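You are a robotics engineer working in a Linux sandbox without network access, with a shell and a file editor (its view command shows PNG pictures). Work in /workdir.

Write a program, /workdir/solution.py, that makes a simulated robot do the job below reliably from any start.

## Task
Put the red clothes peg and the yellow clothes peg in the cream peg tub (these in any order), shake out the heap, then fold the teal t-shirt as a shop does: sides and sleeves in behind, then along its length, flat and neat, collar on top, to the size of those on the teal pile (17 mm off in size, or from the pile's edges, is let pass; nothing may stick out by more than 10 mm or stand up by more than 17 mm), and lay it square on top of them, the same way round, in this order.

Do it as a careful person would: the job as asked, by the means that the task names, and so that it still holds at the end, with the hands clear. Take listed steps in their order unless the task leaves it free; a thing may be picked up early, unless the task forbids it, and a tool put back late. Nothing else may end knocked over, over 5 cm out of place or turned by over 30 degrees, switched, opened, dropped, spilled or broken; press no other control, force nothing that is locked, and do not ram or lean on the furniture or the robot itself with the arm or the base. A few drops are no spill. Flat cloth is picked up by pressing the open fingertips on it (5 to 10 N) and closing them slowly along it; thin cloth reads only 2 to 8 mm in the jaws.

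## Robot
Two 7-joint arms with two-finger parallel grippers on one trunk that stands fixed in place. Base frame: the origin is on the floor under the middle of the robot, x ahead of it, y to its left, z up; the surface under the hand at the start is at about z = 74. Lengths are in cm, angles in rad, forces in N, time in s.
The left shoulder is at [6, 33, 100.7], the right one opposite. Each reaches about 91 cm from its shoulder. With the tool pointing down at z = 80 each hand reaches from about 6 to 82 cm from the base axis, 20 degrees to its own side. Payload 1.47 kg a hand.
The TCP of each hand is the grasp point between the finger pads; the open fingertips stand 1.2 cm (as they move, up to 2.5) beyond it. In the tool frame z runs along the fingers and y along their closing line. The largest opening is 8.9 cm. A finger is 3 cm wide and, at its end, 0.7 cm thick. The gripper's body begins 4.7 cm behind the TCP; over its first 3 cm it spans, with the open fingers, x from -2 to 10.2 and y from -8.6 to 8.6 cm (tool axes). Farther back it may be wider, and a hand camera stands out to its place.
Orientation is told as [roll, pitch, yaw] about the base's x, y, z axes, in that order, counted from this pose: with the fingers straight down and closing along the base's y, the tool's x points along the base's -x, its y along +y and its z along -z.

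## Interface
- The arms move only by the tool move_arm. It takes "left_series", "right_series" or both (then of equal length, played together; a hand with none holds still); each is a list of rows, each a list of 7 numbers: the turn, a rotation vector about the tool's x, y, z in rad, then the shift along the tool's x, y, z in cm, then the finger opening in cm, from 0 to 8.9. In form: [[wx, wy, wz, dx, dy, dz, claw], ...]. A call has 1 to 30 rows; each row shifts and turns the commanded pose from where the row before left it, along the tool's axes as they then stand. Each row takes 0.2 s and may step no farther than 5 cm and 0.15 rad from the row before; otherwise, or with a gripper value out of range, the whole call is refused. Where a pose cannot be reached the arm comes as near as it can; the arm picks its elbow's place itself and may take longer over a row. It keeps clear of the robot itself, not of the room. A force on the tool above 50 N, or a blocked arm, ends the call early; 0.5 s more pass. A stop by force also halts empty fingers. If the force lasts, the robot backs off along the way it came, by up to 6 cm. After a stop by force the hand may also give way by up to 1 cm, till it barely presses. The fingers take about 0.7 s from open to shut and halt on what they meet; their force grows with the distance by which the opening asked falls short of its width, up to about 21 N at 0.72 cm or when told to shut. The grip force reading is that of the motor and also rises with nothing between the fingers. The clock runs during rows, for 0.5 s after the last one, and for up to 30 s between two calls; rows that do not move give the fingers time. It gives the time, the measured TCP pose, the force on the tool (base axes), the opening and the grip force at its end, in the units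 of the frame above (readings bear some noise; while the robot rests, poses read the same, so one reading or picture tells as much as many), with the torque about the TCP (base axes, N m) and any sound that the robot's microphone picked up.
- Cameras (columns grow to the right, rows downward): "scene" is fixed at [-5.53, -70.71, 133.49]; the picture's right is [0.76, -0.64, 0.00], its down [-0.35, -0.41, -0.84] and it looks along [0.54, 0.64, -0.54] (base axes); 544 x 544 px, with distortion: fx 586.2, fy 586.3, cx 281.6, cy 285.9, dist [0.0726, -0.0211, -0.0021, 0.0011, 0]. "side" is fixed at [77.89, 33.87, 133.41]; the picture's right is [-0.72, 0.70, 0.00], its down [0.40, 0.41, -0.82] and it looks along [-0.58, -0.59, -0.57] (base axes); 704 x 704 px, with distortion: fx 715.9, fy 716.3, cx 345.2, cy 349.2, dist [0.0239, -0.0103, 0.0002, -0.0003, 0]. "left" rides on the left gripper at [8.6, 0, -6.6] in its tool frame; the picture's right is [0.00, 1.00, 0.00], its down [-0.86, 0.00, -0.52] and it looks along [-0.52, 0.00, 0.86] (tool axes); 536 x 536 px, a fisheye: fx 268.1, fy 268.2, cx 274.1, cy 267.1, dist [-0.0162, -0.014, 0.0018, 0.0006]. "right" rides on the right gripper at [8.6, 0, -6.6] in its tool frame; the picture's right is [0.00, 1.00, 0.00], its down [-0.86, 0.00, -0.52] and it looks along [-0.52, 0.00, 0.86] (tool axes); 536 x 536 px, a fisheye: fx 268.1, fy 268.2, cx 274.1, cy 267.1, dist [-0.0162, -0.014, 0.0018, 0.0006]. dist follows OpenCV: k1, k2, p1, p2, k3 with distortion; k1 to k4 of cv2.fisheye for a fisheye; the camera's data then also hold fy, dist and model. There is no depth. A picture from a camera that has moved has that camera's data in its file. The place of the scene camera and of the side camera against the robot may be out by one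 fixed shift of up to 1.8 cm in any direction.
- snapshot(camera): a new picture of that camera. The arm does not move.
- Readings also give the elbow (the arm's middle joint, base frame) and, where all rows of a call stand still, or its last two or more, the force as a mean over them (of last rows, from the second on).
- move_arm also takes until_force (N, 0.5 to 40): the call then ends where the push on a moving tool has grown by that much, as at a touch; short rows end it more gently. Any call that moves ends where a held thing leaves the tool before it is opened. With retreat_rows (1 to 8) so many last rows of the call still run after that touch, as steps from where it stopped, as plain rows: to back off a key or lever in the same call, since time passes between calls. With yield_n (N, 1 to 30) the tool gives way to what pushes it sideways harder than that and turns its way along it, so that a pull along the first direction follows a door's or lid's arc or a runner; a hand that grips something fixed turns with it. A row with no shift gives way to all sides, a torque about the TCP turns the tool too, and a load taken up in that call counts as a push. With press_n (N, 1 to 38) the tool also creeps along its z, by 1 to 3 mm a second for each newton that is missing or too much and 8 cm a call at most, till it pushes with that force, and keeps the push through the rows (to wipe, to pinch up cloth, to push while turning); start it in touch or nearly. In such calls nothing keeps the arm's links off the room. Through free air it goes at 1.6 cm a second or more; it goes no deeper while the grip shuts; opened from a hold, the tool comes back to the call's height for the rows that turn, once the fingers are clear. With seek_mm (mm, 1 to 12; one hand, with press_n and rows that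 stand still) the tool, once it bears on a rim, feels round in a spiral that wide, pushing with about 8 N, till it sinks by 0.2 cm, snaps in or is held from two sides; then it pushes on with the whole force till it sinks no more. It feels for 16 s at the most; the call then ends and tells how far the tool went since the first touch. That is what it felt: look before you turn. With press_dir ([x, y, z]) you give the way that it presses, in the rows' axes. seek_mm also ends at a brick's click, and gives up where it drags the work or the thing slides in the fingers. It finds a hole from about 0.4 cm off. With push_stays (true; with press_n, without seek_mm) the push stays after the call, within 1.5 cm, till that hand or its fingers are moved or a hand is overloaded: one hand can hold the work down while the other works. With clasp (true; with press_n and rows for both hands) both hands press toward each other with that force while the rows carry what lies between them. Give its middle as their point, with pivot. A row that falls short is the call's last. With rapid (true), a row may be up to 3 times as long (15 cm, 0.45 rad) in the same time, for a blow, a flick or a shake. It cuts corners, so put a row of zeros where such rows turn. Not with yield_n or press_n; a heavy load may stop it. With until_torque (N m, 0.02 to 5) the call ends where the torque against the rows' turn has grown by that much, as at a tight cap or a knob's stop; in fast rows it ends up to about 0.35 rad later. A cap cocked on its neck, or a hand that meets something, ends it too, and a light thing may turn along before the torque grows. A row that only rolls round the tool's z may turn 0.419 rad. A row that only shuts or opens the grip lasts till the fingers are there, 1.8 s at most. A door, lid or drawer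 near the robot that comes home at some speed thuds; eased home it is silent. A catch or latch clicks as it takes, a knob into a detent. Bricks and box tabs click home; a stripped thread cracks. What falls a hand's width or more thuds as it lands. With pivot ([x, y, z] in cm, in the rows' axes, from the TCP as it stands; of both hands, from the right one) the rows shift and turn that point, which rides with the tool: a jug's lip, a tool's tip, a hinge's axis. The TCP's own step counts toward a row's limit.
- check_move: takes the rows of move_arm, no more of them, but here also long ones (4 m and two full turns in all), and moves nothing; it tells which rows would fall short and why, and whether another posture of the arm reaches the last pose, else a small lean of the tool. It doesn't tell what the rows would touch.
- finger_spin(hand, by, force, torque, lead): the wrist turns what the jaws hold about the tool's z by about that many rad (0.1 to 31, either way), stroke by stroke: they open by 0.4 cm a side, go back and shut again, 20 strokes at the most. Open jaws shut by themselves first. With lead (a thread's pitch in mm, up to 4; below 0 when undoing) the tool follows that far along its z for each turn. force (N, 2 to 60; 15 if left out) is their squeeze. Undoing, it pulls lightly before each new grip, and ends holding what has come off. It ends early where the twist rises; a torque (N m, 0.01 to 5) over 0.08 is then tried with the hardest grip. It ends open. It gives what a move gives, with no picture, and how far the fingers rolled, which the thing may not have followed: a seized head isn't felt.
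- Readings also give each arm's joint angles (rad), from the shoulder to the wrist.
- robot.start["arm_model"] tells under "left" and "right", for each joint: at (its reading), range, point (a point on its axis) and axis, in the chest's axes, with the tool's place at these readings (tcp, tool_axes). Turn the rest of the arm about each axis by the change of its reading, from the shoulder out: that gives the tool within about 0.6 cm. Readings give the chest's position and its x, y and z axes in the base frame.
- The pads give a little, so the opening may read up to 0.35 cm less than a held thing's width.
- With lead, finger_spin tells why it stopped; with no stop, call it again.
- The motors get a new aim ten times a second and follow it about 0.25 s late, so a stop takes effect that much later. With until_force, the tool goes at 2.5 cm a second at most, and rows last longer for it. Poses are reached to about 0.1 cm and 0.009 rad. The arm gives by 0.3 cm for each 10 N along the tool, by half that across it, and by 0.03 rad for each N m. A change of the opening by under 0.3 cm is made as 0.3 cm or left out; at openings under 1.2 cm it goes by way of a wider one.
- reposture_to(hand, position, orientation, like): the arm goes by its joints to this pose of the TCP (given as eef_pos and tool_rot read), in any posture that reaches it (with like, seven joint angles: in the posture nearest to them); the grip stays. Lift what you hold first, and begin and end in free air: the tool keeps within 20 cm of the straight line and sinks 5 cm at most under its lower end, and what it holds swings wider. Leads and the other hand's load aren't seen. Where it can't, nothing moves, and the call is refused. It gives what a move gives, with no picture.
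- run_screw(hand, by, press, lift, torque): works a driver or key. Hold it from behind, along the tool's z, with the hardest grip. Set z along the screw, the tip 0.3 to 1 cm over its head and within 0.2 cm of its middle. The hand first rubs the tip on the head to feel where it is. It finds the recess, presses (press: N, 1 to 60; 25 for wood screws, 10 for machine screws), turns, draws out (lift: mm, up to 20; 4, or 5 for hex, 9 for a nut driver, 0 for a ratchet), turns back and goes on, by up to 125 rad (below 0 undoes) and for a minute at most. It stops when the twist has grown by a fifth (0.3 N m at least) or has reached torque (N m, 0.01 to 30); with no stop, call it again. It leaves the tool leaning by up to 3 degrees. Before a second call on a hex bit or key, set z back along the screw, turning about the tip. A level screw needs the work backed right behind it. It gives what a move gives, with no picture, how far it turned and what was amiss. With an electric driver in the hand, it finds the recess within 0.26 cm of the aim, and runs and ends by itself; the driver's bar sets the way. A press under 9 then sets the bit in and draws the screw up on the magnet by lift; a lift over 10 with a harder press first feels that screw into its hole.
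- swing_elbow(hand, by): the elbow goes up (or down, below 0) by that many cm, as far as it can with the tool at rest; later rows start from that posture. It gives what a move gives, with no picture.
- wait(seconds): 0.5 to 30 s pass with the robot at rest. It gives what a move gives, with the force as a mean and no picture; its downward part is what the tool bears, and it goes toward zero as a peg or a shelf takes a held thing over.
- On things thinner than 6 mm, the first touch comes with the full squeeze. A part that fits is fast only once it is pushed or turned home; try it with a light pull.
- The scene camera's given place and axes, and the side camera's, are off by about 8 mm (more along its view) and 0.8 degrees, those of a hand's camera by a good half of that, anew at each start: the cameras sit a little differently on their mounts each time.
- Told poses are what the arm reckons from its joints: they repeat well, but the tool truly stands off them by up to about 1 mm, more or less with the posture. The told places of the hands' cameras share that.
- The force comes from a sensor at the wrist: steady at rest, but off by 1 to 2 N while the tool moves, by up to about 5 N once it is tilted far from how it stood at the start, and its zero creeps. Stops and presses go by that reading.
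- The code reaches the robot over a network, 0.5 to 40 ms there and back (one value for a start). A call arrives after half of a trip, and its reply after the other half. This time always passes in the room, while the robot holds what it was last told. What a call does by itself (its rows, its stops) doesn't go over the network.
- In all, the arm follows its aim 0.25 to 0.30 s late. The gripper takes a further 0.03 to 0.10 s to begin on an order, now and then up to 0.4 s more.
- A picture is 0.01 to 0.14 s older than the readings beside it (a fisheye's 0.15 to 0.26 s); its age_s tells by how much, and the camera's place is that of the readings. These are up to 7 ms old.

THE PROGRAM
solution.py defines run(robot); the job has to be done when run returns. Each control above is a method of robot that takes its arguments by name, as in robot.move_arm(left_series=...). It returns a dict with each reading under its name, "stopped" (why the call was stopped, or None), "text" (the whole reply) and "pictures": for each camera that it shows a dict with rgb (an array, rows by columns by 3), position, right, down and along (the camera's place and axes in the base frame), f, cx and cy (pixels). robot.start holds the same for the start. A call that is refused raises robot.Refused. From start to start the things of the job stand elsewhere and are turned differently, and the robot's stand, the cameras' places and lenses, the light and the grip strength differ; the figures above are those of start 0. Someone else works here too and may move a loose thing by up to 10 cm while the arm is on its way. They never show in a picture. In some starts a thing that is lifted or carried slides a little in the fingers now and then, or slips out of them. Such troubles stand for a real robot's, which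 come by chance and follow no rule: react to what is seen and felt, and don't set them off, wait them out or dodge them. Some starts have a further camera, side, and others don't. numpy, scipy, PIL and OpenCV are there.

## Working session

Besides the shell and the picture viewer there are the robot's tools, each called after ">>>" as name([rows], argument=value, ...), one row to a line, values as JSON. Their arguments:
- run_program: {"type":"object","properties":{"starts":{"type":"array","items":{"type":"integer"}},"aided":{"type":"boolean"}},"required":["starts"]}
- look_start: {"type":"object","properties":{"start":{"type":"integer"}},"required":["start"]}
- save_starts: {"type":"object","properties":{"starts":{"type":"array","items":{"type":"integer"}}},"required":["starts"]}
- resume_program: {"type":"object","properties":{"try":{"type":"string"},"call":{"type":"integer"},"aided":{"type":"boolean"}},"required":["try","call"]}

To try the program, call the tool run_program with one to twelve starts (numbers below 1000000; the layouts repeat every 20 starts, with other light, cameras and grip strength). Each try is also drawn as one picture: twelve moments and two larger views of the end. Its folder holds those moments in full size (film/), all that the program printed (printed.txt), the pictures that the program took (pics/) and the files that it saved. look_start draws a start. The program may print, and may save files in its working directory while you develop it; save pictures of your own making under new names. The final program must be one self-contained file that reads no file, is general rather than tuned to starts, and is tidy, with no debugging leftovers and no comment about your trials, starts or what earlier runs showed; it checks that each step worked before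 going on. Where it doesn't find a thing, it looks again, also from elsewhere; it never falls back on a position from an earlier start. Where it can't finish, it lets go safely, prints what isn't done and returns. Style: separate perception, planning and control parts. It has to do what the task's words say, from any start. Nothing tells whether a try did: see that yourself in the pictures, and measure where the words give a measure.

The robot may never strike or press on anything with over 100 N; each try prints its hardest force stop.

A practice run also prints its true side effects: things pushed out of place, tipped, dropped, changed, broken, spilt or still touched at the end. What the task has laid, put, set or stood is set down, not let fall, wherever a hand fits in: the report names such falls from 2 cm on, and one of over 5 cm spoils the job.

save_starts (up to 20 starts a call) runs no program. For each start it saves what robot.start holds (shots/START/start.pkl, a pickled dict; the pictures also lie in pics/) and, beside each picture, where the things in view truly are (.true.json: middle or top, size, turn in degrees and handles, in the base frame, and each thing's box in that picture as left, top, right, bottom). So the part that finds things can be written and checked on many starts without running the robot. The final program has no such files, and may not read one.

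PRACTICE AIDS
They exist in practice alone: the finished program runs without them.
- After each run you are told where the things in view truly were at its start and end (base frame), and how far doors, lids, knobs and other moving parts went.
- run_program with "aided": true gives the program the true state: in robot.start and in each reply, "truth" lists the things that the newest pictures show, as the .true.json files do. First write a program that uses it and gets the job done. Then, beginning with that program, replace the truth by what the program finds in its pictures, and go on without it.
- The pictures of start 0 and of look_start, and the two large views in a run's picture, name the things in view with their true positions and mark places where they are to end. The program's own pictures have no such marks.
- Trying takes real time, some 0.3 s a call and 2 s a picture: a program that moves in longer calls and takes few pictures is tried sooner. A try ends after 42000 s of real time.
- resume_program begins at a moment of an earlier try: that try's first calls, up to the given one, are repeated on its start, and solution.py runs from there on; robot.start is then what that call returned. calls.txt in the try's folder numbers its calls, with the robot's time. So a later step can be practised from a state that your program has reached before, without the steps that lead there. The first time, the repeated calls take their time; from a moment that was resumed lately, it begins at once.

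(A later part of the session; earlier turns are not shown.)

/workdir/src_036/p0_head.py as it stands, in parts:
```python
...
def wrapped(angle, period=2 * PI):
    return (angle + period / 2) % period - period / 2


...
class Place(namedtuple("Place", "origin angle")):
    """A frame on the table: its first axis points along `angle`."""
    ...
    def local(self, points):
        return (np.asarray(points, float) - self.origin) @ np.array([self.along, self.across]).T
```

```bash
cd /workdir && ls runs/036_start161 runs/036_start161/pics | head -50; cat dev/meas.py; cat dev/ed.py; cat mk.sh; ls keep | head -30
```

```text
runs/036_start161:
calls.txt
film
film.png
mounts.pk
pics
printed.txt
solution.py

runs/036_start161/pics:
000_left.json
000_left.png
000_right.json
000_right.png
000_scene.json
000_scene.png
000_side.json
000_side.png
002_left.json
002_left.png
003_right.json
003_right.png
005_left.json
005_left.png
006_right.json
006_right.png
009_left.json
009_left.png
010_right.json
010_right.png
012_left.json
012_left.png
013_right.json
013_right.png
016_right.json
016_right.png
018_right.json
018_right.png
020_right.json
020_right.png
026_right.json
026_right.png
035_right.json
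035_right.png
037_right.json
037_right.png
039_right.json
039_right.png
045_right.json
045_right.png
"""meas.py run [starts]: final stack of clean runs: overhang per side, stereo heights, picture"""
exec(open('/workdir/dev/cl.py').read())
run=sys.argv[1]; starts=sys.argv[2:] or [d.split('start')[1] for d in sorted(glob.glob(f'runs/{run}_start*'))]
def sides(o,pile):
    a,c=pile.place.local(o).T; L,W=pile.length/2,pile.width/2; out=[]
    for name,v,sel in (('near',-a-L,(a<0)&(abs(c)<W-1)),('far',a-L,(a>0)&(abs(c)<W-1)),('left',c-W,(c>0)&(abs(a)<L-2)),('right',-c-W,(c<0)&(abs(a)<L-2))):
        out.append(f'{name} {np.median(v[sel]):5.2f}/{v.max():4.2f}')
    return '  '.join(out)
ims=[];ims2=[]
for n in starts:
    R=Run(run,n); ns=[R.no(f) for f in R.fs[RIGHT]]; D=[json.load(open(f[:-4]+'.json')) for f in R.fs[RIGHT]]
    tr=[k for k in range(6,len(ns)-1) if abs(D[k]['position'][2]-108)<.5 and abs(D[k+1]['position'][2]-108)<.5 and distance(D[k]['position'],D[k+1]['position'])>20 and abs(D[k]['right'][1])<.5]
    looks=[b for a,b in R.looks()]; print(n)
    for k in tr:
        Ps=[R.pic(RIGHT,k),R.pic(RIGHT,k+1)]
        if abs(D[k-1]['position'][2]-112)<.5:
            P=R.pic(RIGHT,k-1); b=find_board(P); p0=find_pile(P,b); o=pile_outline(Ps,p0,PILE_TOP); pile=squared_up(p0,o); print(f'   {ns[k]} pile {pile.length:.2f} x {pile.width:.2f}')
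        else:
            o=pile_outline(Ps,pile,STACK_TOP); print(f'   {ns[k]} stack',sides(o,pile),f'| {overhang(o,pile):.2f}'); last=Ps
    fr=pile.place; res=.08; Ps=last
    u,v=np.meshgrid(np.arange(14,-14,-res),np.arange(14,-14,-res),indexing='ij'); w=fr.world(np.stack([u,v],-1)); zs=np.arange(78.5,85.5,.1); C=[]
    G=[np.log(cv2.GaussianBlur(P.rgb.astype(np.float32).mean(-1),(0,0),.9)+8) for P in Ps]
    for z in zs:
        I=[cv2.remap(g,P.pixels(np.dstack([w,np.full_like(u,z)])).astype(np.float32),None,cv2.INTER_LINEAR) for P,g in zip(Ps,G)]
        I=[i-cv2.GaussianBlur(i,(0,0),9) for i in I]; B=lambda x:cv2.GaussianBlur(x,(0,0),8)
        C.append(B(I[0]*I[1])/np.sqrt(B(I[0]**2)*B(I[1]**2)+1e-9))
    C=np.array(C); H=zs[C.argmax(0)]; q=C.max(0); inside=(abs(u)<10)&(abs(v)<8.3); good=inside&(q>.6)
    print(f'      height median {np.median(H[good]):.1f} p90 {np.percentile(H[good],90):.1f} (share {good.sum()/inside.sum():.2f})')
    Pk=R.pic(RIGHT,len(ns)-1); b=find_board(Pk); pl=find_pile(Pk,b,STACK_TOP).place
    res=.06; u,v=np.meshgrid(np.arange(15,-15,-res),np.arange(15,-15,-res),indexing='ij'); w=pl.world(np.stack([u,v],-1))
    im=enh(cv2.remap(Pk.rgb,Pk.pixels(np.dstack([w,np.full_like(u,80.6)])).astype(np.float32),None,cv2.INTER_CUBIC)[...,::-1].copy(),130/np.median(Pk.rgb[Pk.usable()>0].max(-1)))
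    qq=lambda x,y:(int((15-y)/res),int((15-x)/res)); cv2.rectangle(im,qq(11.45,9.45),qq(-11.45,-9.45),(0,0,255),1)
    cv2.putText(im,f'{run}_{n}',(3,22),0,.8,(0,0,0),2); ims.append(im)
mont(ims,size=400,cols=4)
def edit(f,*pairs):
    s=open(f).read()
    for p in pairs:
        if len(p)==2:
            assert s.count(p[0])==1,(f,p[0],s.count(p[0])); s=s.replace(*p)
        else:
            a=s.index(p[0]); b=s.index(p[1],a) if p[1] else len(s); s=s[:a]+p[2]+s[b:]
    open(f,'w').write(s)
#!/bin/bash
# ./mk.sh            -> clean program;  ./mk.sh dev/x.py -> with dev wrapper and extras
if [ $# -eq 0 ]; then cat src/p*.py > solution.py; else cat src/p*.py dev/wrap.py "$@" > solution.py; fi
python -c "import ast;ast.parse(open('solution.py').read())"; wc -l solution.py
036_start161
036_start163
036_start166
036_start168
036_start169
036_start170
036_start172
036_start173
036_start176
036_start178
036_start191
036_start194
sil036_161.pk
sil036_163.pk
sil036_166.pk
sil036_168.pk
sil036_169.pk
sil036_170.pk
sil036_172.pk
sil036_173.pk
sil036_176.pk
sil036_178.pk
sil036_191.pk
sil036_194.pk
```

```bash
cd /workdir && timeout 550 python dev/meas.py 036 2>&1 | tail -40
```

```text
170
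   194 pile 22.50 x 18.07
   216 stack near  0.56/0.75  far -0.25/0.45  left  0.87/1.18  right  0.28/0.67 | 1.18
   225 stack near  0.65/0.66  far -0.35/0.35  left  0.18/0.38  right  0.46/0.57 | 0.66
      height median 81.8 p90 82.3 (share 0.56)
172
   314 pile 22.49 x 18.14
   335 stack near  0.04/0.17  far -0.34/0.18  left  0.60/2.22  right  0.32/0.85 | 2.22
   478 pile 22.27 x 18.00
   498 stack near  0.14/0.27  far  0.02/1.27  left  0.88/1.01  right  1.10/1.79 | 1.79
   507 stack near  0.29/0.44  far  0.11/1.18  left  0.75/1.04  right  0.75/0.87 | 1.18
   515 stack near  0.23/0.36  far  0.20/1.28  left  0.38/0.56  right  0.40/0.80 | 1.28
      height median 81.9 p90 82.9 (share 0.66)
173
   178 pile 22.12 x 18.04
   201 stack near  0.79/0.92  far -0.40/0.84  left  0.19/0.58  right  0.51/0.79 | 0.92
   208 stack near  0.79/0.92  far -0.41/0.75  left  0.17/0.59  right  0.14/0.45 | 0.92
      height median 80.8 p90 81.2 (share 0.67)
176
   181 pile 22.22 x 17.94
   204 stack near  0.14/0.31  far -0.62/0.26  left  0.69/0.88  right  0.04/0.62 | 0.88
   213 stack near  0.14/0.39  far -0.54/0.36  left  0.33/0.64  right  0.14/0.37 | 0.64
      height median 81.1 p90 82.0 (share 0.61)
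178
   178 pile 22.39 x 17.87
   202 stack near  0.94/1.09  far -0.61/0.48  left  0.27/0.46  right  1.29/1.69 | 1.69
   209 stack near  0.95/1.21  far -0.52/0.87  left  0.85/1.03  right  0.35/0.77 | 1.21
   218 stack near  0.89/1.24  far -0.40/0.97  left  0.50/0.75  right  0.60/0.88 | 1.24
      height median 81.4 p90 82.1 (share 0.62)
191
   180 pile 22.18 x 17.93
   203 stack near  0.41/0.56  far -0.54/0.76  left  0.58/1.13  right  0.25/0.50 | 1.13
   209 stack near  0.43/0.61  far -0.54/0.76  left  0.52/0.74  right  0.38/0.67 | 0.76
      height median 80.9 p90 81.2 (share 0.72)
194
   176 pile 22.42 x 17.93
   199 stack near  0.72/1.02  far -0.41/1.16  left  0.80/1.24  right  0.88/1.21 | 1.24
   208 stack near  0.74/1.09  far -0.32/1.17  left  0.47/0.67  right  0.73/0.96 | 1.17
   217 stack near  0.63/1.04  far -0.38/1.07  left  0.33/0.56  right  0.51/0.75 | 1.07
      height median 81.2 p90 81.9 (share 0.68)
```

View /workdir/pics/t.png

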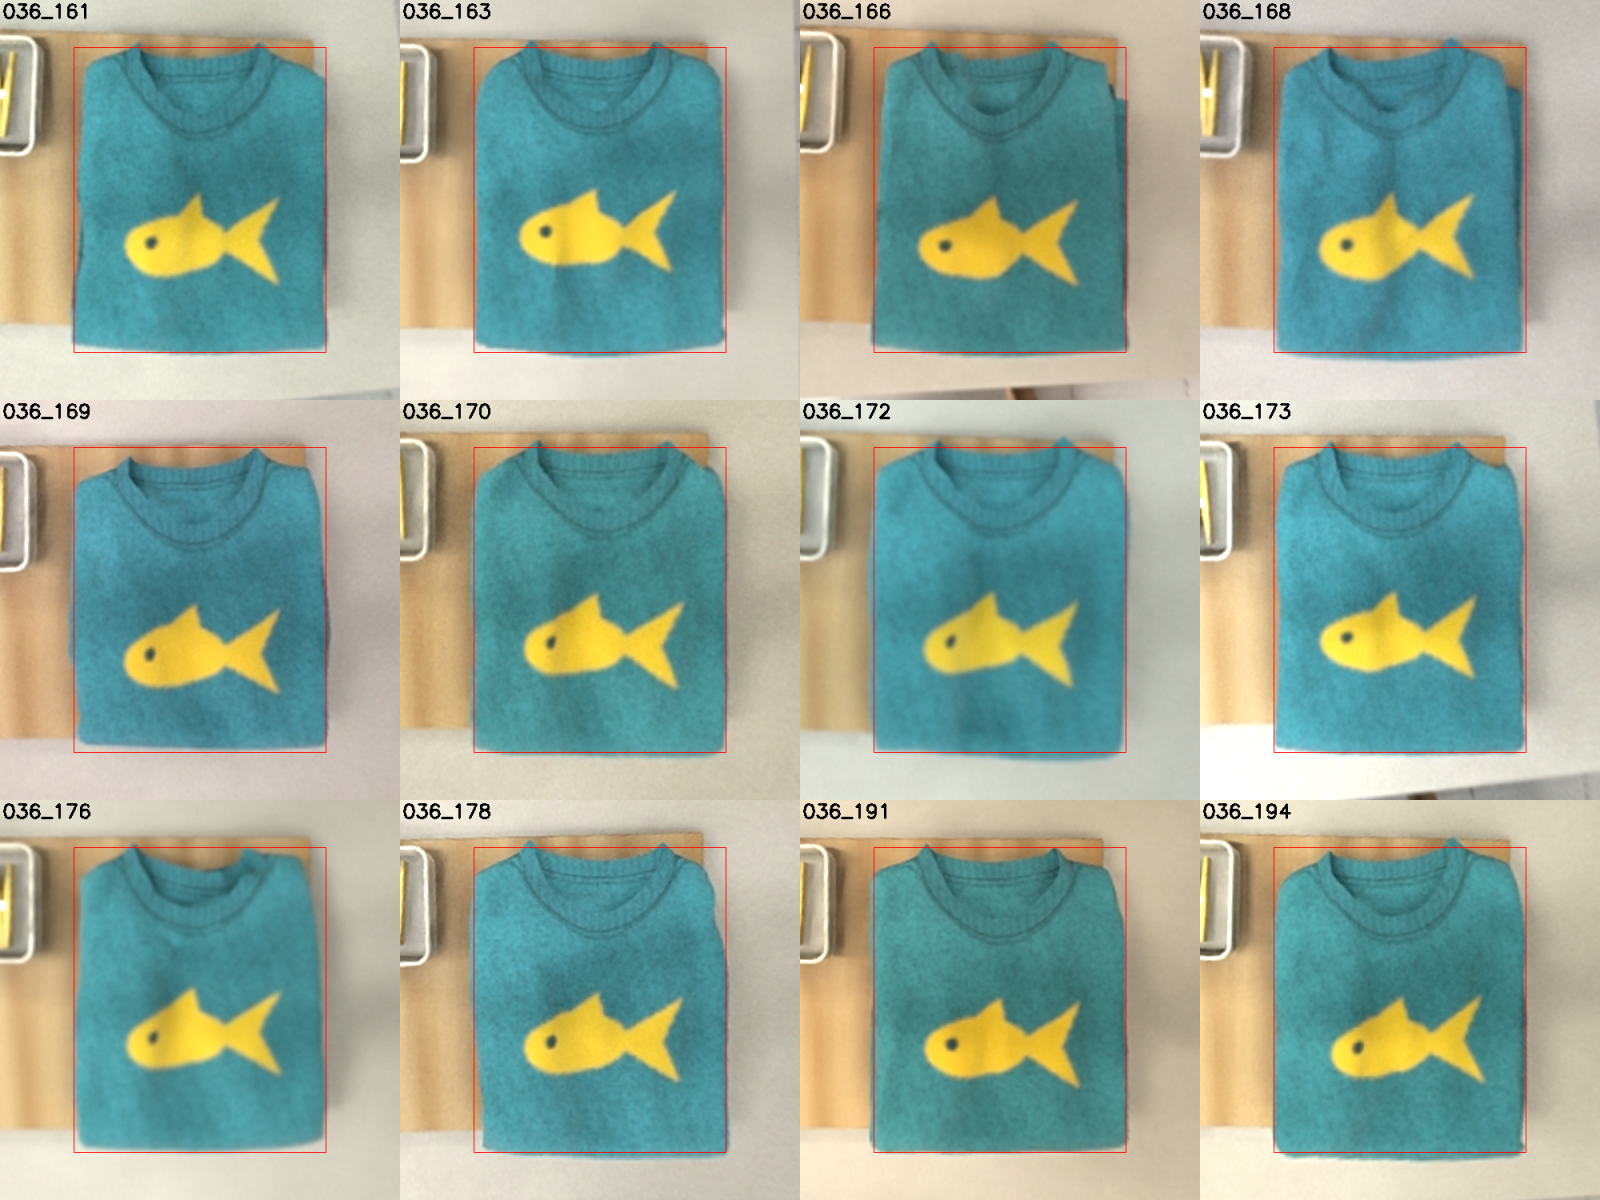

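```bash
cd /workdir && cat dev/cl.py; cat dev/lk.py; cat dev/hts.py; head -c 1500 runs/036_start161/calls.txt; cat runs/036_start161/printed.txt
```

```text
"""loader for clean runs"""
exec(open('/workdir/dev/tvs.py').read().split("if __name__")[0])
import json,functools
def data(f):
    d=json.load(open(f[:-4]+'.json')); d['rgb']=cv2.imread(f)[...,::-1].copy(); return d
class Run:
    def __init__(s,run,n):
        s.d=f'/workdir/runs/{run}_start{n}'; s.n=n; s.fs={h:sorted(glob.glob(f'{s.d}/pics/*_{h}.png')) for h in HANDS}
        c=s.d+'/mounts.pk'
        if not os.path.exists(c): pickle.dump({h:calibrate_mount([data(f) for f in s.fs[h][:5]]) for h in HANDS},open(c,'wb'))
        s.m=pk(c); s.no=lambda f:int(os.path.basename(f).split('_')[0])
        s.board=find_board(s.pic(RIGHT,5))
    def pic(s,h,k,gap=8.9): return Picture(data(s.fs[h][k]),s.m[h],gap)
    def by_no(s,h,n,gap=8.9): return s.pic(h,[s.no(f) for f in s.fs[h]].index(n),gap)
    def looks(s):
        rs=[s.no(f) for f in s.fs[RIGHT]]
        return [(s.no(f),s.no(f)+1) for f in s.fs[LEFT][5:] if s.no(f)+1 in rs]
    def look(s,a,b,board=None):
        Ps=[s.by_no(LEFT,a),s.by_no(RIGHT,b)]; return Silhouette(Ps,board or s.board),Ps
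def view(fr,Lp,P,a0,a1,w,z=74.6,res=.1):
    u,v=np.meshgrid(np.arange(a1,a0,-res),np.arange(w,-w,-res),indexing='ij'); W=fr.world(np.stack([u,v],-1)); W3=np.dstack([W,np.full_like(u,z)])
    ims=[cv2.remap(Q.rgb,Q.pixels(W3).astype(np.float32),None,cv2.INTER_CUBIC)[...,::-1].astype(np.float32)*130/np.median(Q.rgb[Q.usable()>0].max(-1)) for Q in (Lp,P)]
    return enh(np.where((W[...,1]>(Lp.position[1]+P.position[1])/2)[...,None],ims[0],ims[1]))
exec(open('dev/cl.py').read())
run,n=sys.argv[1],int(sys.argv[2]); lo,hi=(int(sys.argv[3]),int(sys.argv[4])) if len(sys.argv)>3 else (0,99)
R=Run(run,n); ims=[]
for k,(a,b) in enumerate(R.looks()):
    if not lo<=k<hi: continue
    try: S,(Lp,P)=R.look(a,b)
    except Mishap as e: print(k,a,e); continue
    W=Workspace(R.board,find_basin(Lp)); ly=S.lying()
    s=''
    if ly is not None:
        lane=W.lane
        s=f'flat {ly.flat} up {ly.face_up} hem {distance(*ly.hem):.1f} off {lane.local(ly.place.origin).round(1)} ang {wrapped(ly.place.angle-lane.angle-PI):.2f} basin {min(map(W.from_basin,ly.hem)):.1f} lane {lies_in_lane(S,ly,lane)} foldable {can_be_folded(ly,W)} swing {line_turn(hem_pinches(ly.hem,ly.face_up)):.2f}'
        if ly.flat:
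            try: s+=f' smooth {S.shoulders_smooth(ly.place)}'
            except Mishap: pass
    print(k,a,s)
    im=view(Place(np.zeros(2),0),Lp,P,15,80,36,res=.16); im=np.ascontiguousarray(im)
    cv2.putText(im,f'{k}:{a}',(5,20),0,.7,(0,0,255),2); ims.append(im)
mont(ims,size=270 if len(ims)>20 else 380,cols=7 if len(ims)>20 else 5)
"""hts.py run: height of the stack's highest part above the pile's top, by stereo from the two corner views"""
exec(open('/workdir/dev/cl.py').read())
from scipy.ndimage import median_filter
def hmap(Ps,fr,zs):
    res=.1; u,v=np.meshgrid(np.arange(13,-13,-res),np.arange(11,-11,-res),indexing='ij'); w=fr.world(np.stack([u,v],-1)); C=[]
    G=[np.log(cv2.GaussianBlur(P.rgb.astype(np.float32).mean(-1),(0,0),.9)+8) for P in Ps]
    for z in zs:
        I=[cv2.remap(g,P.pixels(np.dstack([w,np.full_like(u,z)])).astype(np.float32),None,cv2.INTER_LINEAR) for P,g in zip(Ps,G)]
        I=[i-cv2.GaussianBlur(i,(0,0),7) for i in I]; B=lambda x:cv2.GaussianBlur(x,(0,0),7)
        C.append(B(I[0]*I[1])/np.sqrt(B(I[0]**2)*B(I[1]**2)+1e-9))
    C=np.array(C); H=median_filter(zs[C.argmax(0)],11); q=C.max(0)
    return H,(abs(u)<10.3)&(abs(v)<8.3)&(q>.55)
def report(name,first,last,fr,truth=None):
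    H0,g0=hmap(first,fr,np.arange(77,81,.1)); H,g=hmap(last,fr,np.arange(79,84.5,.1)); b=np.median(H0[g0])
    print(f'{name} pile {b:.1f} | stack above it: median {np.median(H[g])-b:.1f} p90 {np.percentile(H[g],90)-b:.1f} p98 {np.percentile(H[g],98)-b:.1f}',f'| truth {truth-79:.1f}' if truth else '',flush=True)
    im=cv2.applyColorMap(np.clip((H-b-1)/3.5*255,0,255).astype(np.uint8),cv2.COLORMAP_JET); im[~g]=0; cv2.putText(im,name,(3,18),0,.6,(255,255,255),2); return im
run=sys.argv[1]; ims=[]
for d in sorted(glob.glob(f'runs/{run}_start*')):
    n=d.split('start')[1]
    if os.path.exists(d+'/log.txt'):
        fs=[f for f in sorted(glob.glob(d+'/v*_right.pkl')) if 'trace_pile' in pk(f)['where']]; fr=Place(*pk(sorted(glob.glob(d+'/p*.pk'))[-1])['pile'][0])
        ims.append(report(n,[pic(f)[0] for f in fs[:2]],[pic(f)[0] for f in fs[-2:]],fr,[t for t in pk(fs[-1])['truth'] if t['name']=='teal t-shirt'][0]['top_z']))
    else:
        R=Run(run,n); D=[json.load(open(f[:-4]+'.json')) for f in R.fs[RIGHT]]
        tr=[k for k in range(6,len(D)-1) if abs(D[k]['position'][2]-108)<.5 and abs(D[k+1]['position'][2]-108)<.5 and distance(D[k]['position'],D[k+1]['position'])>20 and abs(D[k]['right'][1])<.5]
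        k0=[k for k in tr if abs(D[k-1]['position'][2]-112)<.5][-1]; P=R.pic(RIGHT,k0-1); fr=find_pile(P,find_board(P)).place
        ims.append(report(n,[R.pic(RIGHT,k0),R.pic(RIGHT,k0+1)],[R.pic(RIGHT,tr[-1]),R.pic(RIGHT,tr[-1]+1)],fr))
mont(ims,size=300,cols=6)
1 2.2 s move_arm
2 2.2 s snapshot
3 2.3 s snapshot
4 4.5 s move_arm
5 4.6 s snapshot
6 4.6 s snapshot
7 5.8 s move_arm
8 5.8 s snapshot
9 5.9 s snapshot
10 8.5 s move_arm
11 8.5 s snapshot
12 8.5 s snapshot
13 11.3 s move_arm
14 11.3 s snapshot
15 12.7 s move_arm
16 12.7 s snapshot
17 15.0 s move_arm
18 15.0 s snapshot
19 16.3 s move_arm
20 18.2 s move_arm
21 19.4 s move_arm
22 20.6 s move_arm
23 20.6 s snapshot
24 22.8 s move_arm
25 24.0 s move_arm
26 25.9 s move_arm
27 26.9 s move_arm
28 28.0 s move_arm
29 29.6 s move_arm
30 29.7 s snapshot
31 31.6 s move_arm
32 31.6 s snapshot
33 33.6 s move_arm
34 33.6 s snapshot
35 34.9 s move_arm
36 36.9 s move_arm
37 38.1 s move_arm
38 39.2 s move_arm
39 39.3 s snapshot
40 41.5 s move_arm
41 42.6 s move_arm
42 44.5 s move_arm
43 45.4 s move_arm
44 46.6 s move_arm
45 48.0 s move_arm
46 48.0 s snapshot
47 50.5 s move_arm
48 52.8 s reposture_to
49 52.9 s snapshot
50 52.9 s snapshot
51 54.5 s move_arm
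52 55.7 s move_arm
53 57.9 s move_arm
54 65.6 s move_arm
55 68.4 s move_arm
56 73.0 s move_arm
57 79.2 s move_arm
58 83.4 s move_arm
59 85.4 s move_arm
60 87.8 s move_arm
61 88.9 s reposture_to
62 90.1 s reposture_to
63 90.1 s snapshot
64 90.2 s snapshot
65 93.0 s move_arm
66 94.1 s move_arm
67 96.3 s move_arm
68 98.3 s move_arm
69 102.0 s move_arm
70 106.2 s move_arm
71 108.4 s move_arm
72 110.8 s move_arm
73 110.8 s snapshot
74 110.8 s snapshot
75 112.7 s move_arm
76 114.1 s move_arm
77 117.4 s move_arm
78 119.4 s move_arm
79 122.4 s move_a
```

```bash
cd /workdir && cat > dev/off.py <<'EOF'
exec(open('/workdir/dev/cl.py').read())
for d in sorted(glob.glob('runs/035_start*')):
    fs=[f for f in sorted(glob.glob(d+'/v*_right.pkl')) if 'trace_pile' in pk(f)['where']]
    if len(fs)<4: continue
    pl=pk(sorted(glob.glob(d+'/p*.pk'))[-1])['pile']; fr=Place(*pl[0])
    print(d, 'my pile', np.round(pl[1:],2))
    for f in (fs[0],fs[2],fs[-1]):
        for t in pk(f)['truth']:
            if 'teal' in t['name']:
                m=t.get('middle') or t.get('top')
                print('    ',os.path.basename(f),t['name'],fr.local(m[:2]).round(2),t.get('size'),t.get('top_z'),round(np.degrees(fr.angle),1),t.get('turn'))
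EOF
timeout 500 python dev/off.py 2>&1 | head -100
```

```text
runs/035_start132 my pile [22.36 17.95]
Traceback (most recent call last):
  File "/workdir/dev/off.py", line 11, in <module>
    print('    ',os.path.basename(f),t['name'],fr.local(m[:2]).round(2),t.get('size'),t.get('top_z'),round(np.degrees(fr.angle),1),t.get('turn'))
                                                        ~^^^^
TypeError: 'NoneType' object is not subscriptable
```

```bash
cd /workdir && cat > dev/off.py <<'EOF'
exec(open('/workdir/dev/cl.py').read())
d=sorted(glob.glob('runs/035_start*'))[0]
fs=[f for f in sorted(glob.glob(d+'/v*_right.pkl')) if 'trace_pile' in pk(f)['where']]
for t in pk(fs[2])['truth']:
    print({k:(v if len(str(v))<200 else str(v)[:200]+'...') for k,v in t.items()})
EOF
timeout 500 python dev/off.py 2>&1 | head -100
```

```text
{'name': 'red clothes peg', 'centre': [39.5, -17.4, 75.6], 'size': [1.7, 7.2, 1.6], 'yaw': -87.0, 'tilt': 0, 'foot_top_z': [74.8, 76.4]}
{'name': 'peg tub', 'top': [50.9, -20.5, 75.2], 'size': [8.9, 8.9], 'yaw': -91.0}
{'name': 'yellow clothes peg', 'centre': [37.0, -22.4, 75.6], 'size': [1.7, 7.2, 1.6], 'yaw': -92.0, 'tilt': 0, 'foot_top_z': [74.8, 76.4]}
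{'name': 'teal t-shirt', 'centre': [42.2, -38.8, 80.3], 'corners': [[33.4, -29.5, 79.7], [32.8, -46.9, 80.3], [52.4, -47.3, 79.8], [52.5, -30.1, 79.9]], 'top_z': 82.3, 'own_corners': [[51.9, -36.9, 79.1], [46.4, -43.9, 80.9], [45.8, -42.8, 80.5], [42.5, -42.0, 81.4]], 'lies_open': 0.25, 'neck': [52.9, -38.6, 79.1]}
{'name': 'folded teal t-shirt', 'centre': [43.2, -38.6, 77.9], 'size': [18.9, 22.9, 2.1], 'yaw': -89.0, 'tilt': 0, 'foot_top_z': [76.9, 79.0]}
{'name': 'folded teal t-shirt', 'centre': [44.2, -38.3, 75.8], 'size': [18.9, 22.9, 2.1], 'yaw': -92.0, 'tilt': 0, 'foot_top_z': [74.6, 77.0]}
{'name': 'plywood shirt board', 'centre': [43.8, -31.9, 74.4], 'size': [34.0, 26.0, 0.8], 'yaw': -91.0, 'tilt': 0, 'foot_top_z': [74.0, 74.8]}
{'name': 'cream peg tub', 'centre': [50.9, -20.5, 76.8], 'size': [9.5, 9.5, 4.0], 'yaw': -91.0, 'tilt': 0, 'foot_top_z': [74.8, 78.8]}
```

```bash
cd /workdir && cat > dev/off.py <<'EOF'
exec(open('/workdir/dev/cl.py').read())
for d in sorted(glob.glob('runs/035_start*')):
    fs=[f for f in sorted(glob.glob(d+'/v*_right.pkl')) if 'trace_pile' in pk(f)['where']]
    if len(fs)<4: continue
    pl=pk(sorted(glob.glob(d+'/p*.pk'))[-1])['pile']; fr=Place(*pl[0])
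    T=pk(fs[2])['truth']; ps=sorted([t for t in T if t['name']=='folded teal t-shirt'],key=lambda t:-t['centre'][2]); sh=[t for t in T if t['name']=='teal t-shirt'][0]
    s=f'{d[-3:]} my {pl[1]:.1f}x{pl[2]:.1f} '
    for p in ps: s+=f"| pile at {fr.local(p['centre'][:2]).round(2)} {wrapped(np.radians(p['yaw']+90)-fr.angle)*57.3:.1f} "
    top=Place(np.array(ps[0]['centre'][:2]),np.radians(ps[0]['yaw']+90))
    print(s,'| shirt centre',top.local(sh['centre'][:2]).round(1),'neck',top.local(sh['neck'][:2]).round(1),'corners',top.local(np.array(sh['corners'])[:,:2]).round(1).tolist())
EOF
timeout 500 python dev/off.py 2>&1 | head -100
```

```text
132 my 22.4x18.0 | pile at [-0.22 -0.23] 1.3 | pile at [0.78 0.08] -1.7  | shirt centre [-1.  -0.2] neck [ 9.7 -0.2] corners [[-9.6, 9.3], [-10.5, -8.1], [9.0, -8.9], [9.4, 8.3]]
134 my 22.3x17.9 | pile at [-0.16 -0.25] 0.7 | pile at [ 0.86 -0.35] -2.3  | shirt centre [-0.9  0.1] neck [10.6  0.4] corners [[-10.9, -8.1], [9.8, -8.1], [10.4, 8.2], [-10.0, 9.6]]
141 my 22.4x17.9 | pile at [-0.16 -0.24] 0.3 | pile at [ 0.88 -0.49] -1.7  | shirt centre [-0.5  0.1] neck [10.4  0.3] corners [[-10.3, -8.4], [10.2, -8.9], [8.4, 9.8], [-10.0, 9.2]]
143 my 22.5x17.9 | pile at [-0.04 -0.1 ] 0.9 | pile at [0.96 0.12] -2.1  | shirt centre [-0.8  0.4] neck [10.5  0.1] corners [[-9.5, 9.9], [-10.7, -8.7], [10.1, -8.3], [9.7, 9.0]]
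145 my 22.5x17.9 | pile at [-0.26 -0.29] 0.7 | pile at [1.03 0.48] -2.3  | shirt centre [-0.8  0.3] neck [10.2  0.5] corners [[-10.2, 9.6], [-10.3, -9.2], [9.6, -8.8], [9.1, 9.1]]
148 my 22.4x18.0 | pile at [-0.16 -0.25] 0.7 | pile at [1.07 0.28] -2.3  | shirt centre [-1.   0.6] neck [10.1  1.3] corners [[-10.6, 9.1], [-10.4, -8.3], [9.9, -7.3], [9.5, 9.4]]
151 my 22.2x17.8 | pile at [ 0.01 -0.28] 0.3 | pile at [1.03 0.19] -1.7  | shirt centre [-0.8  0.7] neck [10.3  1. ] corners [[-10.0, 9.5], [-10.0, -8.4], [9.4, -8.0], [9.6, 9.6]]
152 my 22.5x18.0 | pile at [-0.26 -0.28] 0.6 | pile at [0.75 0.01] -2.4  | shirt centre [-0.3  0.2] neck [10.4 -0.9] corners [[-9.2, 10.2], [-9.8, -8.9], [10.3, -8.2], [9.7, 9.1]]
153 my 22.6x18.2 | pile at [-0.38 -0.22] 1.3 | pile at [ 0.65 -0.39] -1.7  | shirt centre [-0.5  0.6] neck [10.7  0.9] corners [[-10.5, -7.4], [10.0, -8.1], [9.9, 9.1], [-10.2, 9.2]]
154 my 22.3x18.0 | pile at [-0.15 -0.29] 1.0 | pile at [ 0.87 -0.39] -2.0  | shirt centre [-2.4  2.7] neck [10.7  1.4] corners [[-10.7, -4.7], [7.9, -8.1], [10.7, 10.0], [-9.5, 12.3]]
171 my 22.1x18.1 | pile at [-0.18 -0.25] 0.8 | pile at [0.82 0.25] -1.2  | shirt centre [-0.7  0.2] neck [10.9 -0.4] corners [[-10.3, 9.7], [-10.7, -8.2], [10.2, -8.9], [9.9, 9.1]]
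174 my 22.5x18.1 | pile at [-0.18 -0.19] 1.7 | pile at [ 0.83 -0.27] -1.3  | shirt centre [-0.5  0.1] neck [10.8 -0.1] corners [[-10.0, -10.0], [9.7, -9.3], [9.6, 9.2], [-9.9, 10.5]]
```

```bash
cd /workdir && cat dev/wrap.py; echo -----; cat dev/b7.py; echo -----; cat dev/none.py; echo ----; cat dev/mock2.py; ls dev
```

```text
# ======================= development wrapper =======================
import os, sys, time, pickle, traceback
_LOG = open('log.txt', 'w'); _T0 = time.time()
np.set_printoptions(precision=2, suppress=True, linewidth=250)
def log(*a): print(*a, file=_LOG, flush=True)
def start_no(): return int(os.getcwd().split('start')[-1].split('_')[0])
def where():
    names = []; f = sys._getframe(1)
    while f:
        if type(f.f_locals.get('self')).__name__ == 'Job' and not f.f_code.co_name.startswith('<'): names.append(f.f_code.co_name)
        f = f.f_back
    return [n for n in names[::-1] if n not in ('fold_and_stack', 'rise_to', 'views_of_board', 'search')] or ['-']
class Timeout(BaseException): pass
BUDGET = 9000
class Proxy:
    close_ups = True
    def __init__(s, r): s.r = r; s.start = r.start; s.Refused = r.Refused; s.n = 0; s.job = None; s.cam = 'side' if 'side' in r.start['pictures'] else 'scene'; s.truth = None
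    def move_arm(s, **k):
        if time.time() - _T0 > BUDGET: raise Timeout()
        t0 = time.time(); r = s.r.move_arm(**k); s.n += 1; w = where(); s.last = r
        hs = [h for h in HANDS if h + '_series' in k]
        extra = ' | '.join(l for l in r['text'].split('\n') if not l.startswith(('time', 'left_', 'right_', 'chest')) and 'joints allow' not in l and not l.startswith('stopped'))
        log(f"#{s.n} t={r['time']} rt={time.time()-t0:.0f} n={len(k[hs[0]+'_series'])} {'/'.join(w[-2:])}", *[f"{h[0].upper()}{np.round(r[h+'_eef_pos'],1).tolist()} F{r[h+'_ft_force']} g{r[h+'_finger_gap']} " + (f"j{np.round(r[h+'_joint angles'],1).tolist()}".replace(' ', '') if 'carry_packet' in w or 'fold' in w else f"e{np.round(r[h+'_elbow']).astype(int).tolist()}") for h in hs],
            *[f'{a}={b}' for a, b in k.items() if 'series' not in a and a != 'rapid'], (r['stopped'] or '')[:90], extra[:250])
        if w[-1] == 'carry_packet' and s.close_ups and (s.job.arms.holding() or 'press_n' in k):
            s.outside(w[-1])
            for h in HANDS: cv2.imwrite(f'h{s.n:03d}_{h}.jpg', s.r.snapshot(camera=h)['pictures'][h]['rgb'][..., ::-1]); s.n += 1
        elif s.job and s.job.arms.holding() and any(r[h + '_finger_gap'] > .08 for h in hs) and 'peg' not in ''.join(w) and 'press_n' not in k: s.outside(w[-1])
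        return r
    def reposture_to(s, **k):
        t0 = time.time()
        try: r = s.r.reposture_to(**k)
        except s.Refused as e: log('   reposture refused', e); raise
        s.n += 1; h = k['hand']; log(f"#{s.n} t={r['time']} rt={time.time()-t0:.0f} reposture {h}", s.job.arms.reading[h + '_joint angles'], '->', r[h + '_joint angles'], r[h + '_elbow'], np.subtract(r[h + '_eef_pos'], k['position']))
        return r
    def outside(s, tag):
        for cam in ([c for c in ('scene', 'side') if c in s.start['pictures']] if tag == 'carry_packet' else [s.cam]):
            p = s.r.snapshot(camera=cam)['pictures'][cam]; s.n += 1; im = p['rgb'][..., ::-1]
            if tag == 'carry_packet':
                c = np.mean([s.job.arms.aim[h][:3] if False else s.last[h + '_eef_pos'] for h in HANDS], 0); c[2] = max(c[2] - 11, 80)
                q = (c - p['position']) @ np.array([p['right'], p['down'], p['along']]).T; k = 400 / 36 * q[2] / p['f']
                u, v = q[0] / q[2] * p['f'] + p['cx'], q[1] / q[2] * p['f'] + p['cy']
                im = cv2.warpAffine(np.ascontiguousarray(im), np.array([[k, 0, 200 - k * u], [0, k, 200 - k * v]]), (400, 400), flags=cv2.INTER_CUBIC)
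                cv2.imwrite(f'o{s.n:03d}_{cam}_{tag}.jpg', im)
            else: cv2.imwrite(f'o{s.n:03d}_{tag}.jpg', im)
    def snapshot(s, camera):
        r = s.r.snapshot(camera=camera); s.n += 1; w = where(); s.truth = r.get('truth')
        pickle.dump(dict(r['pictures'][camera], truth=r.get('truth'), mount=s.job.cameras.mounts[camera], gap=s.job.arms.gap(camera), board=s.job.board and tuple(s.job.board), where=w), open(f'v{s.n:03d}_{camera}.pkl', 'wb'))
        t = [t for t in r.get('truth') or [] if t['name'] == 'teal t-shirt']
        log(f'#{s.n} snap {camera}', '/'.join(w[-2:]), {k: t[0][k] for k in ('own_corners', 'neck', 'lies_open', 'top_z') if k in t[0]} if t and camera == RIGHT and 'peg' not in ''.join(w) and 'survey' not in w else '')
        if camera == RIGHT and ('look_at_shirt' in w or 'stack' in w): s.outside('look')
        return r
def _spy(owner, name, show):
    f = getattr(owner, name) if isinstance(owner, type) else owner[name]
    def g(*a, **k):
        r = f(*a, **k); log('   >', name, show(r, *a)); return r
    if isinstance(owner, type): setattr(owner, name, g)
    else: owner[name] = g
_spy(Silhouette, 'lying', lambda r, s: r and ('UP' if r.face_up else 'dn', 'FLAT' if r.flat else 'hem', round(distance(*r.hem), 1), r.place.origin, round(wrapped(r.place.angle - PI), 3)))
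_spy(globals(), 'hands_would_cross', lambda r, *a: ('TURN' if r else 'HEM', [p.at for p in a[0].values()]))
_spy(globals(), 'side_fold', lambda r, s, sh, side: (side, [s.extent(sh, 1, *band) for band in ((2, 8), (10, 20), (24, 30), (32, 38))]))
_spy(globals(), 'length_fold', lambda r, s, sh: (0, [s.extent(sh, 1, *band) for band in ((2, 8), (10, 20), (24, 30), (32, 38))]))
_spy(globals(), 'end_pinches', lambda r, *a: (a[2], [p.at for p in r.values()]))
_spy(globals(), 'find_pile', lambda r, *a: r)
_spy(globals(), 'find_board', lambda r, *a: r)
_spy(globals(), 'packet_frame', lambda r, s, sh: (r, 'len', s.extent(r[0], 0, 4.5, 6), s.extent(r[0], 0, -6, -4.5), 'w', s.extent(r[0], 1, -7, -3), s.extent(r[0], 1, 4, 7)))
_mi = Mishap.__init__
def _mishap(s, *a): log('   !! Mishap', a, where()); _mi(s, *a)
Mishap.__init__ = _mishap
_ji = Job.__init__
def _job(s, robot): _ji(s, robot); robot.job = s
Job.__init__ = _job
_run = run
def variant(n): pass
def main(p): _run(p)
def run(robot):
    variant(start_no())
    try: main(Proxy(robot))
    except Timeout: log('TIMEOUT'); print('dev timeout')
    except Exception: log(traceback.format_exc()); print('CRASH')
    log('END', round(time.time() - _T0))
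-----

_spy(globals(), 'squared_up', lambda r, *a: r)
_spy(globals(), 'overhang', lambda r, *a: r)
_spy(globals(), 'packet_is_neat', lambda r, *a: r)
_spy(globals(), 'sleeve_pinches', lambda r, *a: [p.at for p in r.values()])
_spy(Silhouette, 'shoulders_smooth', lambda r, *a: r)
_tp = Job.trace_pile
def trace_pile(self, pile, top):
    global OUTLINE
    OUTLINE = o = _tp(self, pile, top); n = self.arms.robot.n
    pickle.dump(dict(outline=o, pile=(tuple(pile.place), pile.length, pile.width)), open(f'p{n:03d}.pk', 'wb'))
    return o
Job.trace_pile = trace_pile
_su = squared_up
def squared_up(*a):
    global PILE; PILE = _su(*a); return PILE
_stack = Job.stack
def stack(self, *a):
    ok = _stack(self, *a); pile = PILE.place; log('MAIN DONE', ok); self.look_at_board()
    low = ORDER.index(start_no()) % 2; W = PILE.width / 2
    along, across = pile.local(OUTLINE).T; done = 0
    for side in (-1, 1):
        over = {at: (side * across[np.abs(along - at) < 1.5]).max() - W for at in (-9.5, -6.5, -3.5, -0.5, 2.5, 5.5, 8.5)}
        places = sorted(sorted([at for at in over if over[at] > 0.45], key=lambda at: -over[at])[:3]); log('NUDGE', side, low, {k: round(v, 2) for k, v in over.items()}, places)
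        path = []
        for at in places:
            z, stop = (78.4, W + 0.95) if low and at < 1 else (79.2, W + 0.5)
            out = W + over[at] + 1.4
            path += [Pose.of(pile.world([at, side * v]), h, pile.angle + PI) for v, h in ((out, 82), (out, z + 0.6), (out - .1, z), ((out + stop) / 2, z), (stop, z), (stop, z), (stop + .3, z), (out, z + .3), (out, 82))]
        if path:
            self.rise_to({RIGHT: path[0].moved(up=3)}); self.arms.play({RIGHT: path}); self.cameras.picture(RIGHT); done += 1
    if done:
        log('AFTER EXTRA', overhang(self.trace_pile(PILE, STACK_TOP), PILE)); self.look_at_board()
    return ok
Job.stack = stack
Job.put_pegs_away = lambda self: None
Job.put_board_back = lambda self: None
ORDER = [151, 153, 154, 132, 134, 152, 143, 148, 171, 174, 141, 145]
def variant(n): log('VAR', n)
_neat = packet_is_neat
packet_is_neat = lambda seen, shirt: _neat(seen, shirt) or seen.print_area() > 35
MOST_OVERHANG = 9
FOLD_TRIES = 1
BUDGET = 9500
-----

----
"""mock2.py start : runs solution.py on pictures of 030_start133, chosen by what asks for them"""
import glob
exec(open('/workdir/dev/mock.py').read().split("for n in sys.argv")[0])
ps=[(f,pickle.load(open(f,'rb'))) for f in sorted(glob.glob('/workdir/runs/030_start133/v*.pkl'))]
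def of(tag,cam,no=()): return [p for f,p in ps if p['where'][-1]==tag and f.endswith(cam+'.pkl') and not any(x in p['where'] for x in no)]
seq={(t,c):of(t,c) for t in ('look_at_shirt','trace_pile','survey') for c in ('left','right')}
for c in ('left','right'):
    s=seq['look_at_shirt',c]; seq['look_at_shirt',c]=s[:4]+[s[4] if 0 else s[3]]*0+[s[1]]*0+s[3:]
seq['look_at_board','right']=of('look_at_board','right')
mounts={c:[p for f,p in ps if f.endswith(c+'.pkl')][-1]['mount'] for c in ('left','right')}
def snap(s,camera):
    f=sys._getframe(1); names=[]
    while f: names.append(f.f_code.co_name); f=f.f_back
    tag=next((n for n in names if (n,camera) in seq),None)
    if camera not in mounts: return dict(pictures={camera:s.start['pictures'][camera]})
    q=seq[tag,camera] if tag else seq['look_at_shirt',camera][-1:]
    return dict(pictures={camera:q.pop(0) if len(q)>1 else q[0]})
Mock.snapshot=snap
n=sys.argv[1]; os.makedirs(f'/tmp/mock_start{n}',exist_ok=True); os.chdir(f'/tmp/mock_start{n}')
g={}; exec(compile(src,'solution.py','exec'),g)
def cal(s,h,shots): s.mounts[h]=mounts[h]
g['Cameras'].calibrate=cal
_g=g['Arms'].gap; g['Arms'].gap=lambda s,h: .7 if h in s.aim and s.aim[h].opening==0 else _g(s,h)
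sm=g['Silhouette'].shoulders_smooth
g['run'](Mock())
allk.py
b1.py
b2.py
b3.py
b4.py
b5.py
b6.py
b7.py
base.py
cl.py
clear.py
close.py
cmp.py
dry.py
dry2.py
dry3.py
dry4.py
dry5.py
e1.py
e2.py
e3.py
e4.py
e5.py
e6.py
e7.py
e8.py
e9.py
ed.py
edge.py
edges.py
fin.py
hang.py
hmap.py
hmap2.py
hts.py
kin.py
kin2.py
kin3.py
lay.py
lk.py
load.py
meas.py
mock.py
mock2.py
mounts008.pkl
none.py
off.py
pk.py
pre.py
r1.py
r2.py
rt.py
seq.py
sh2.py
shoulder.py
sils.py
sl.py
steps.py
steps2.py
steps3.py
stereo.py
story.py
t1.py
t152.py
t2.py
tcal.py
tcal2.py
tedge.py
them.py
tmask.py
tpink.py
tthings.py
tuck.py
tvs.py
wid.py
wrap.py
x1.py
x2.py
x3.py
x4.py
zoom.py
zs.py
```

```bash
cd /workdir && timeout 550 python dev/hts.py 036
```

```text
161 pile 78.8 | stack above it: median 2.7 p90 3.4 p98 3.5 
163 pile 78.2 | stack above it: median 2.8 p90 3.3 p98 3.5 
166 pile 78.7 | stack above it: median 3.0 p90 3.5 p98 4.5 
168 pile 78.9 | stack above it: median 2.9 p90 3.6 p98 3.7 
169 pile 78.3 | stack above it: median 2.9 p90 3.7 p98 5.1 
170 pile 78.8 | stack above it: median 3.0 p90 3.5 p98 5.0 
172 pile 79.3 | stack above it: median 2.6 p90 3.6 p98 3.9 
173 pile 77.8 | stack above it: median 3.0 p90 3.4 p98 3.6 
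176 pile 78.3 | stack above it: median 2.8 p90 3.6 p98 3.9 
178 pile 78.3 | stack above it: median 3.0 p90 3.8 p98 3.9 
191 pile 78.3 | stack above it: median 2.6 p90 2.9 p98 3.1 
194 pile 78.3 | stack above it: median 2.9 p90 3.6 p98 4.2 
```

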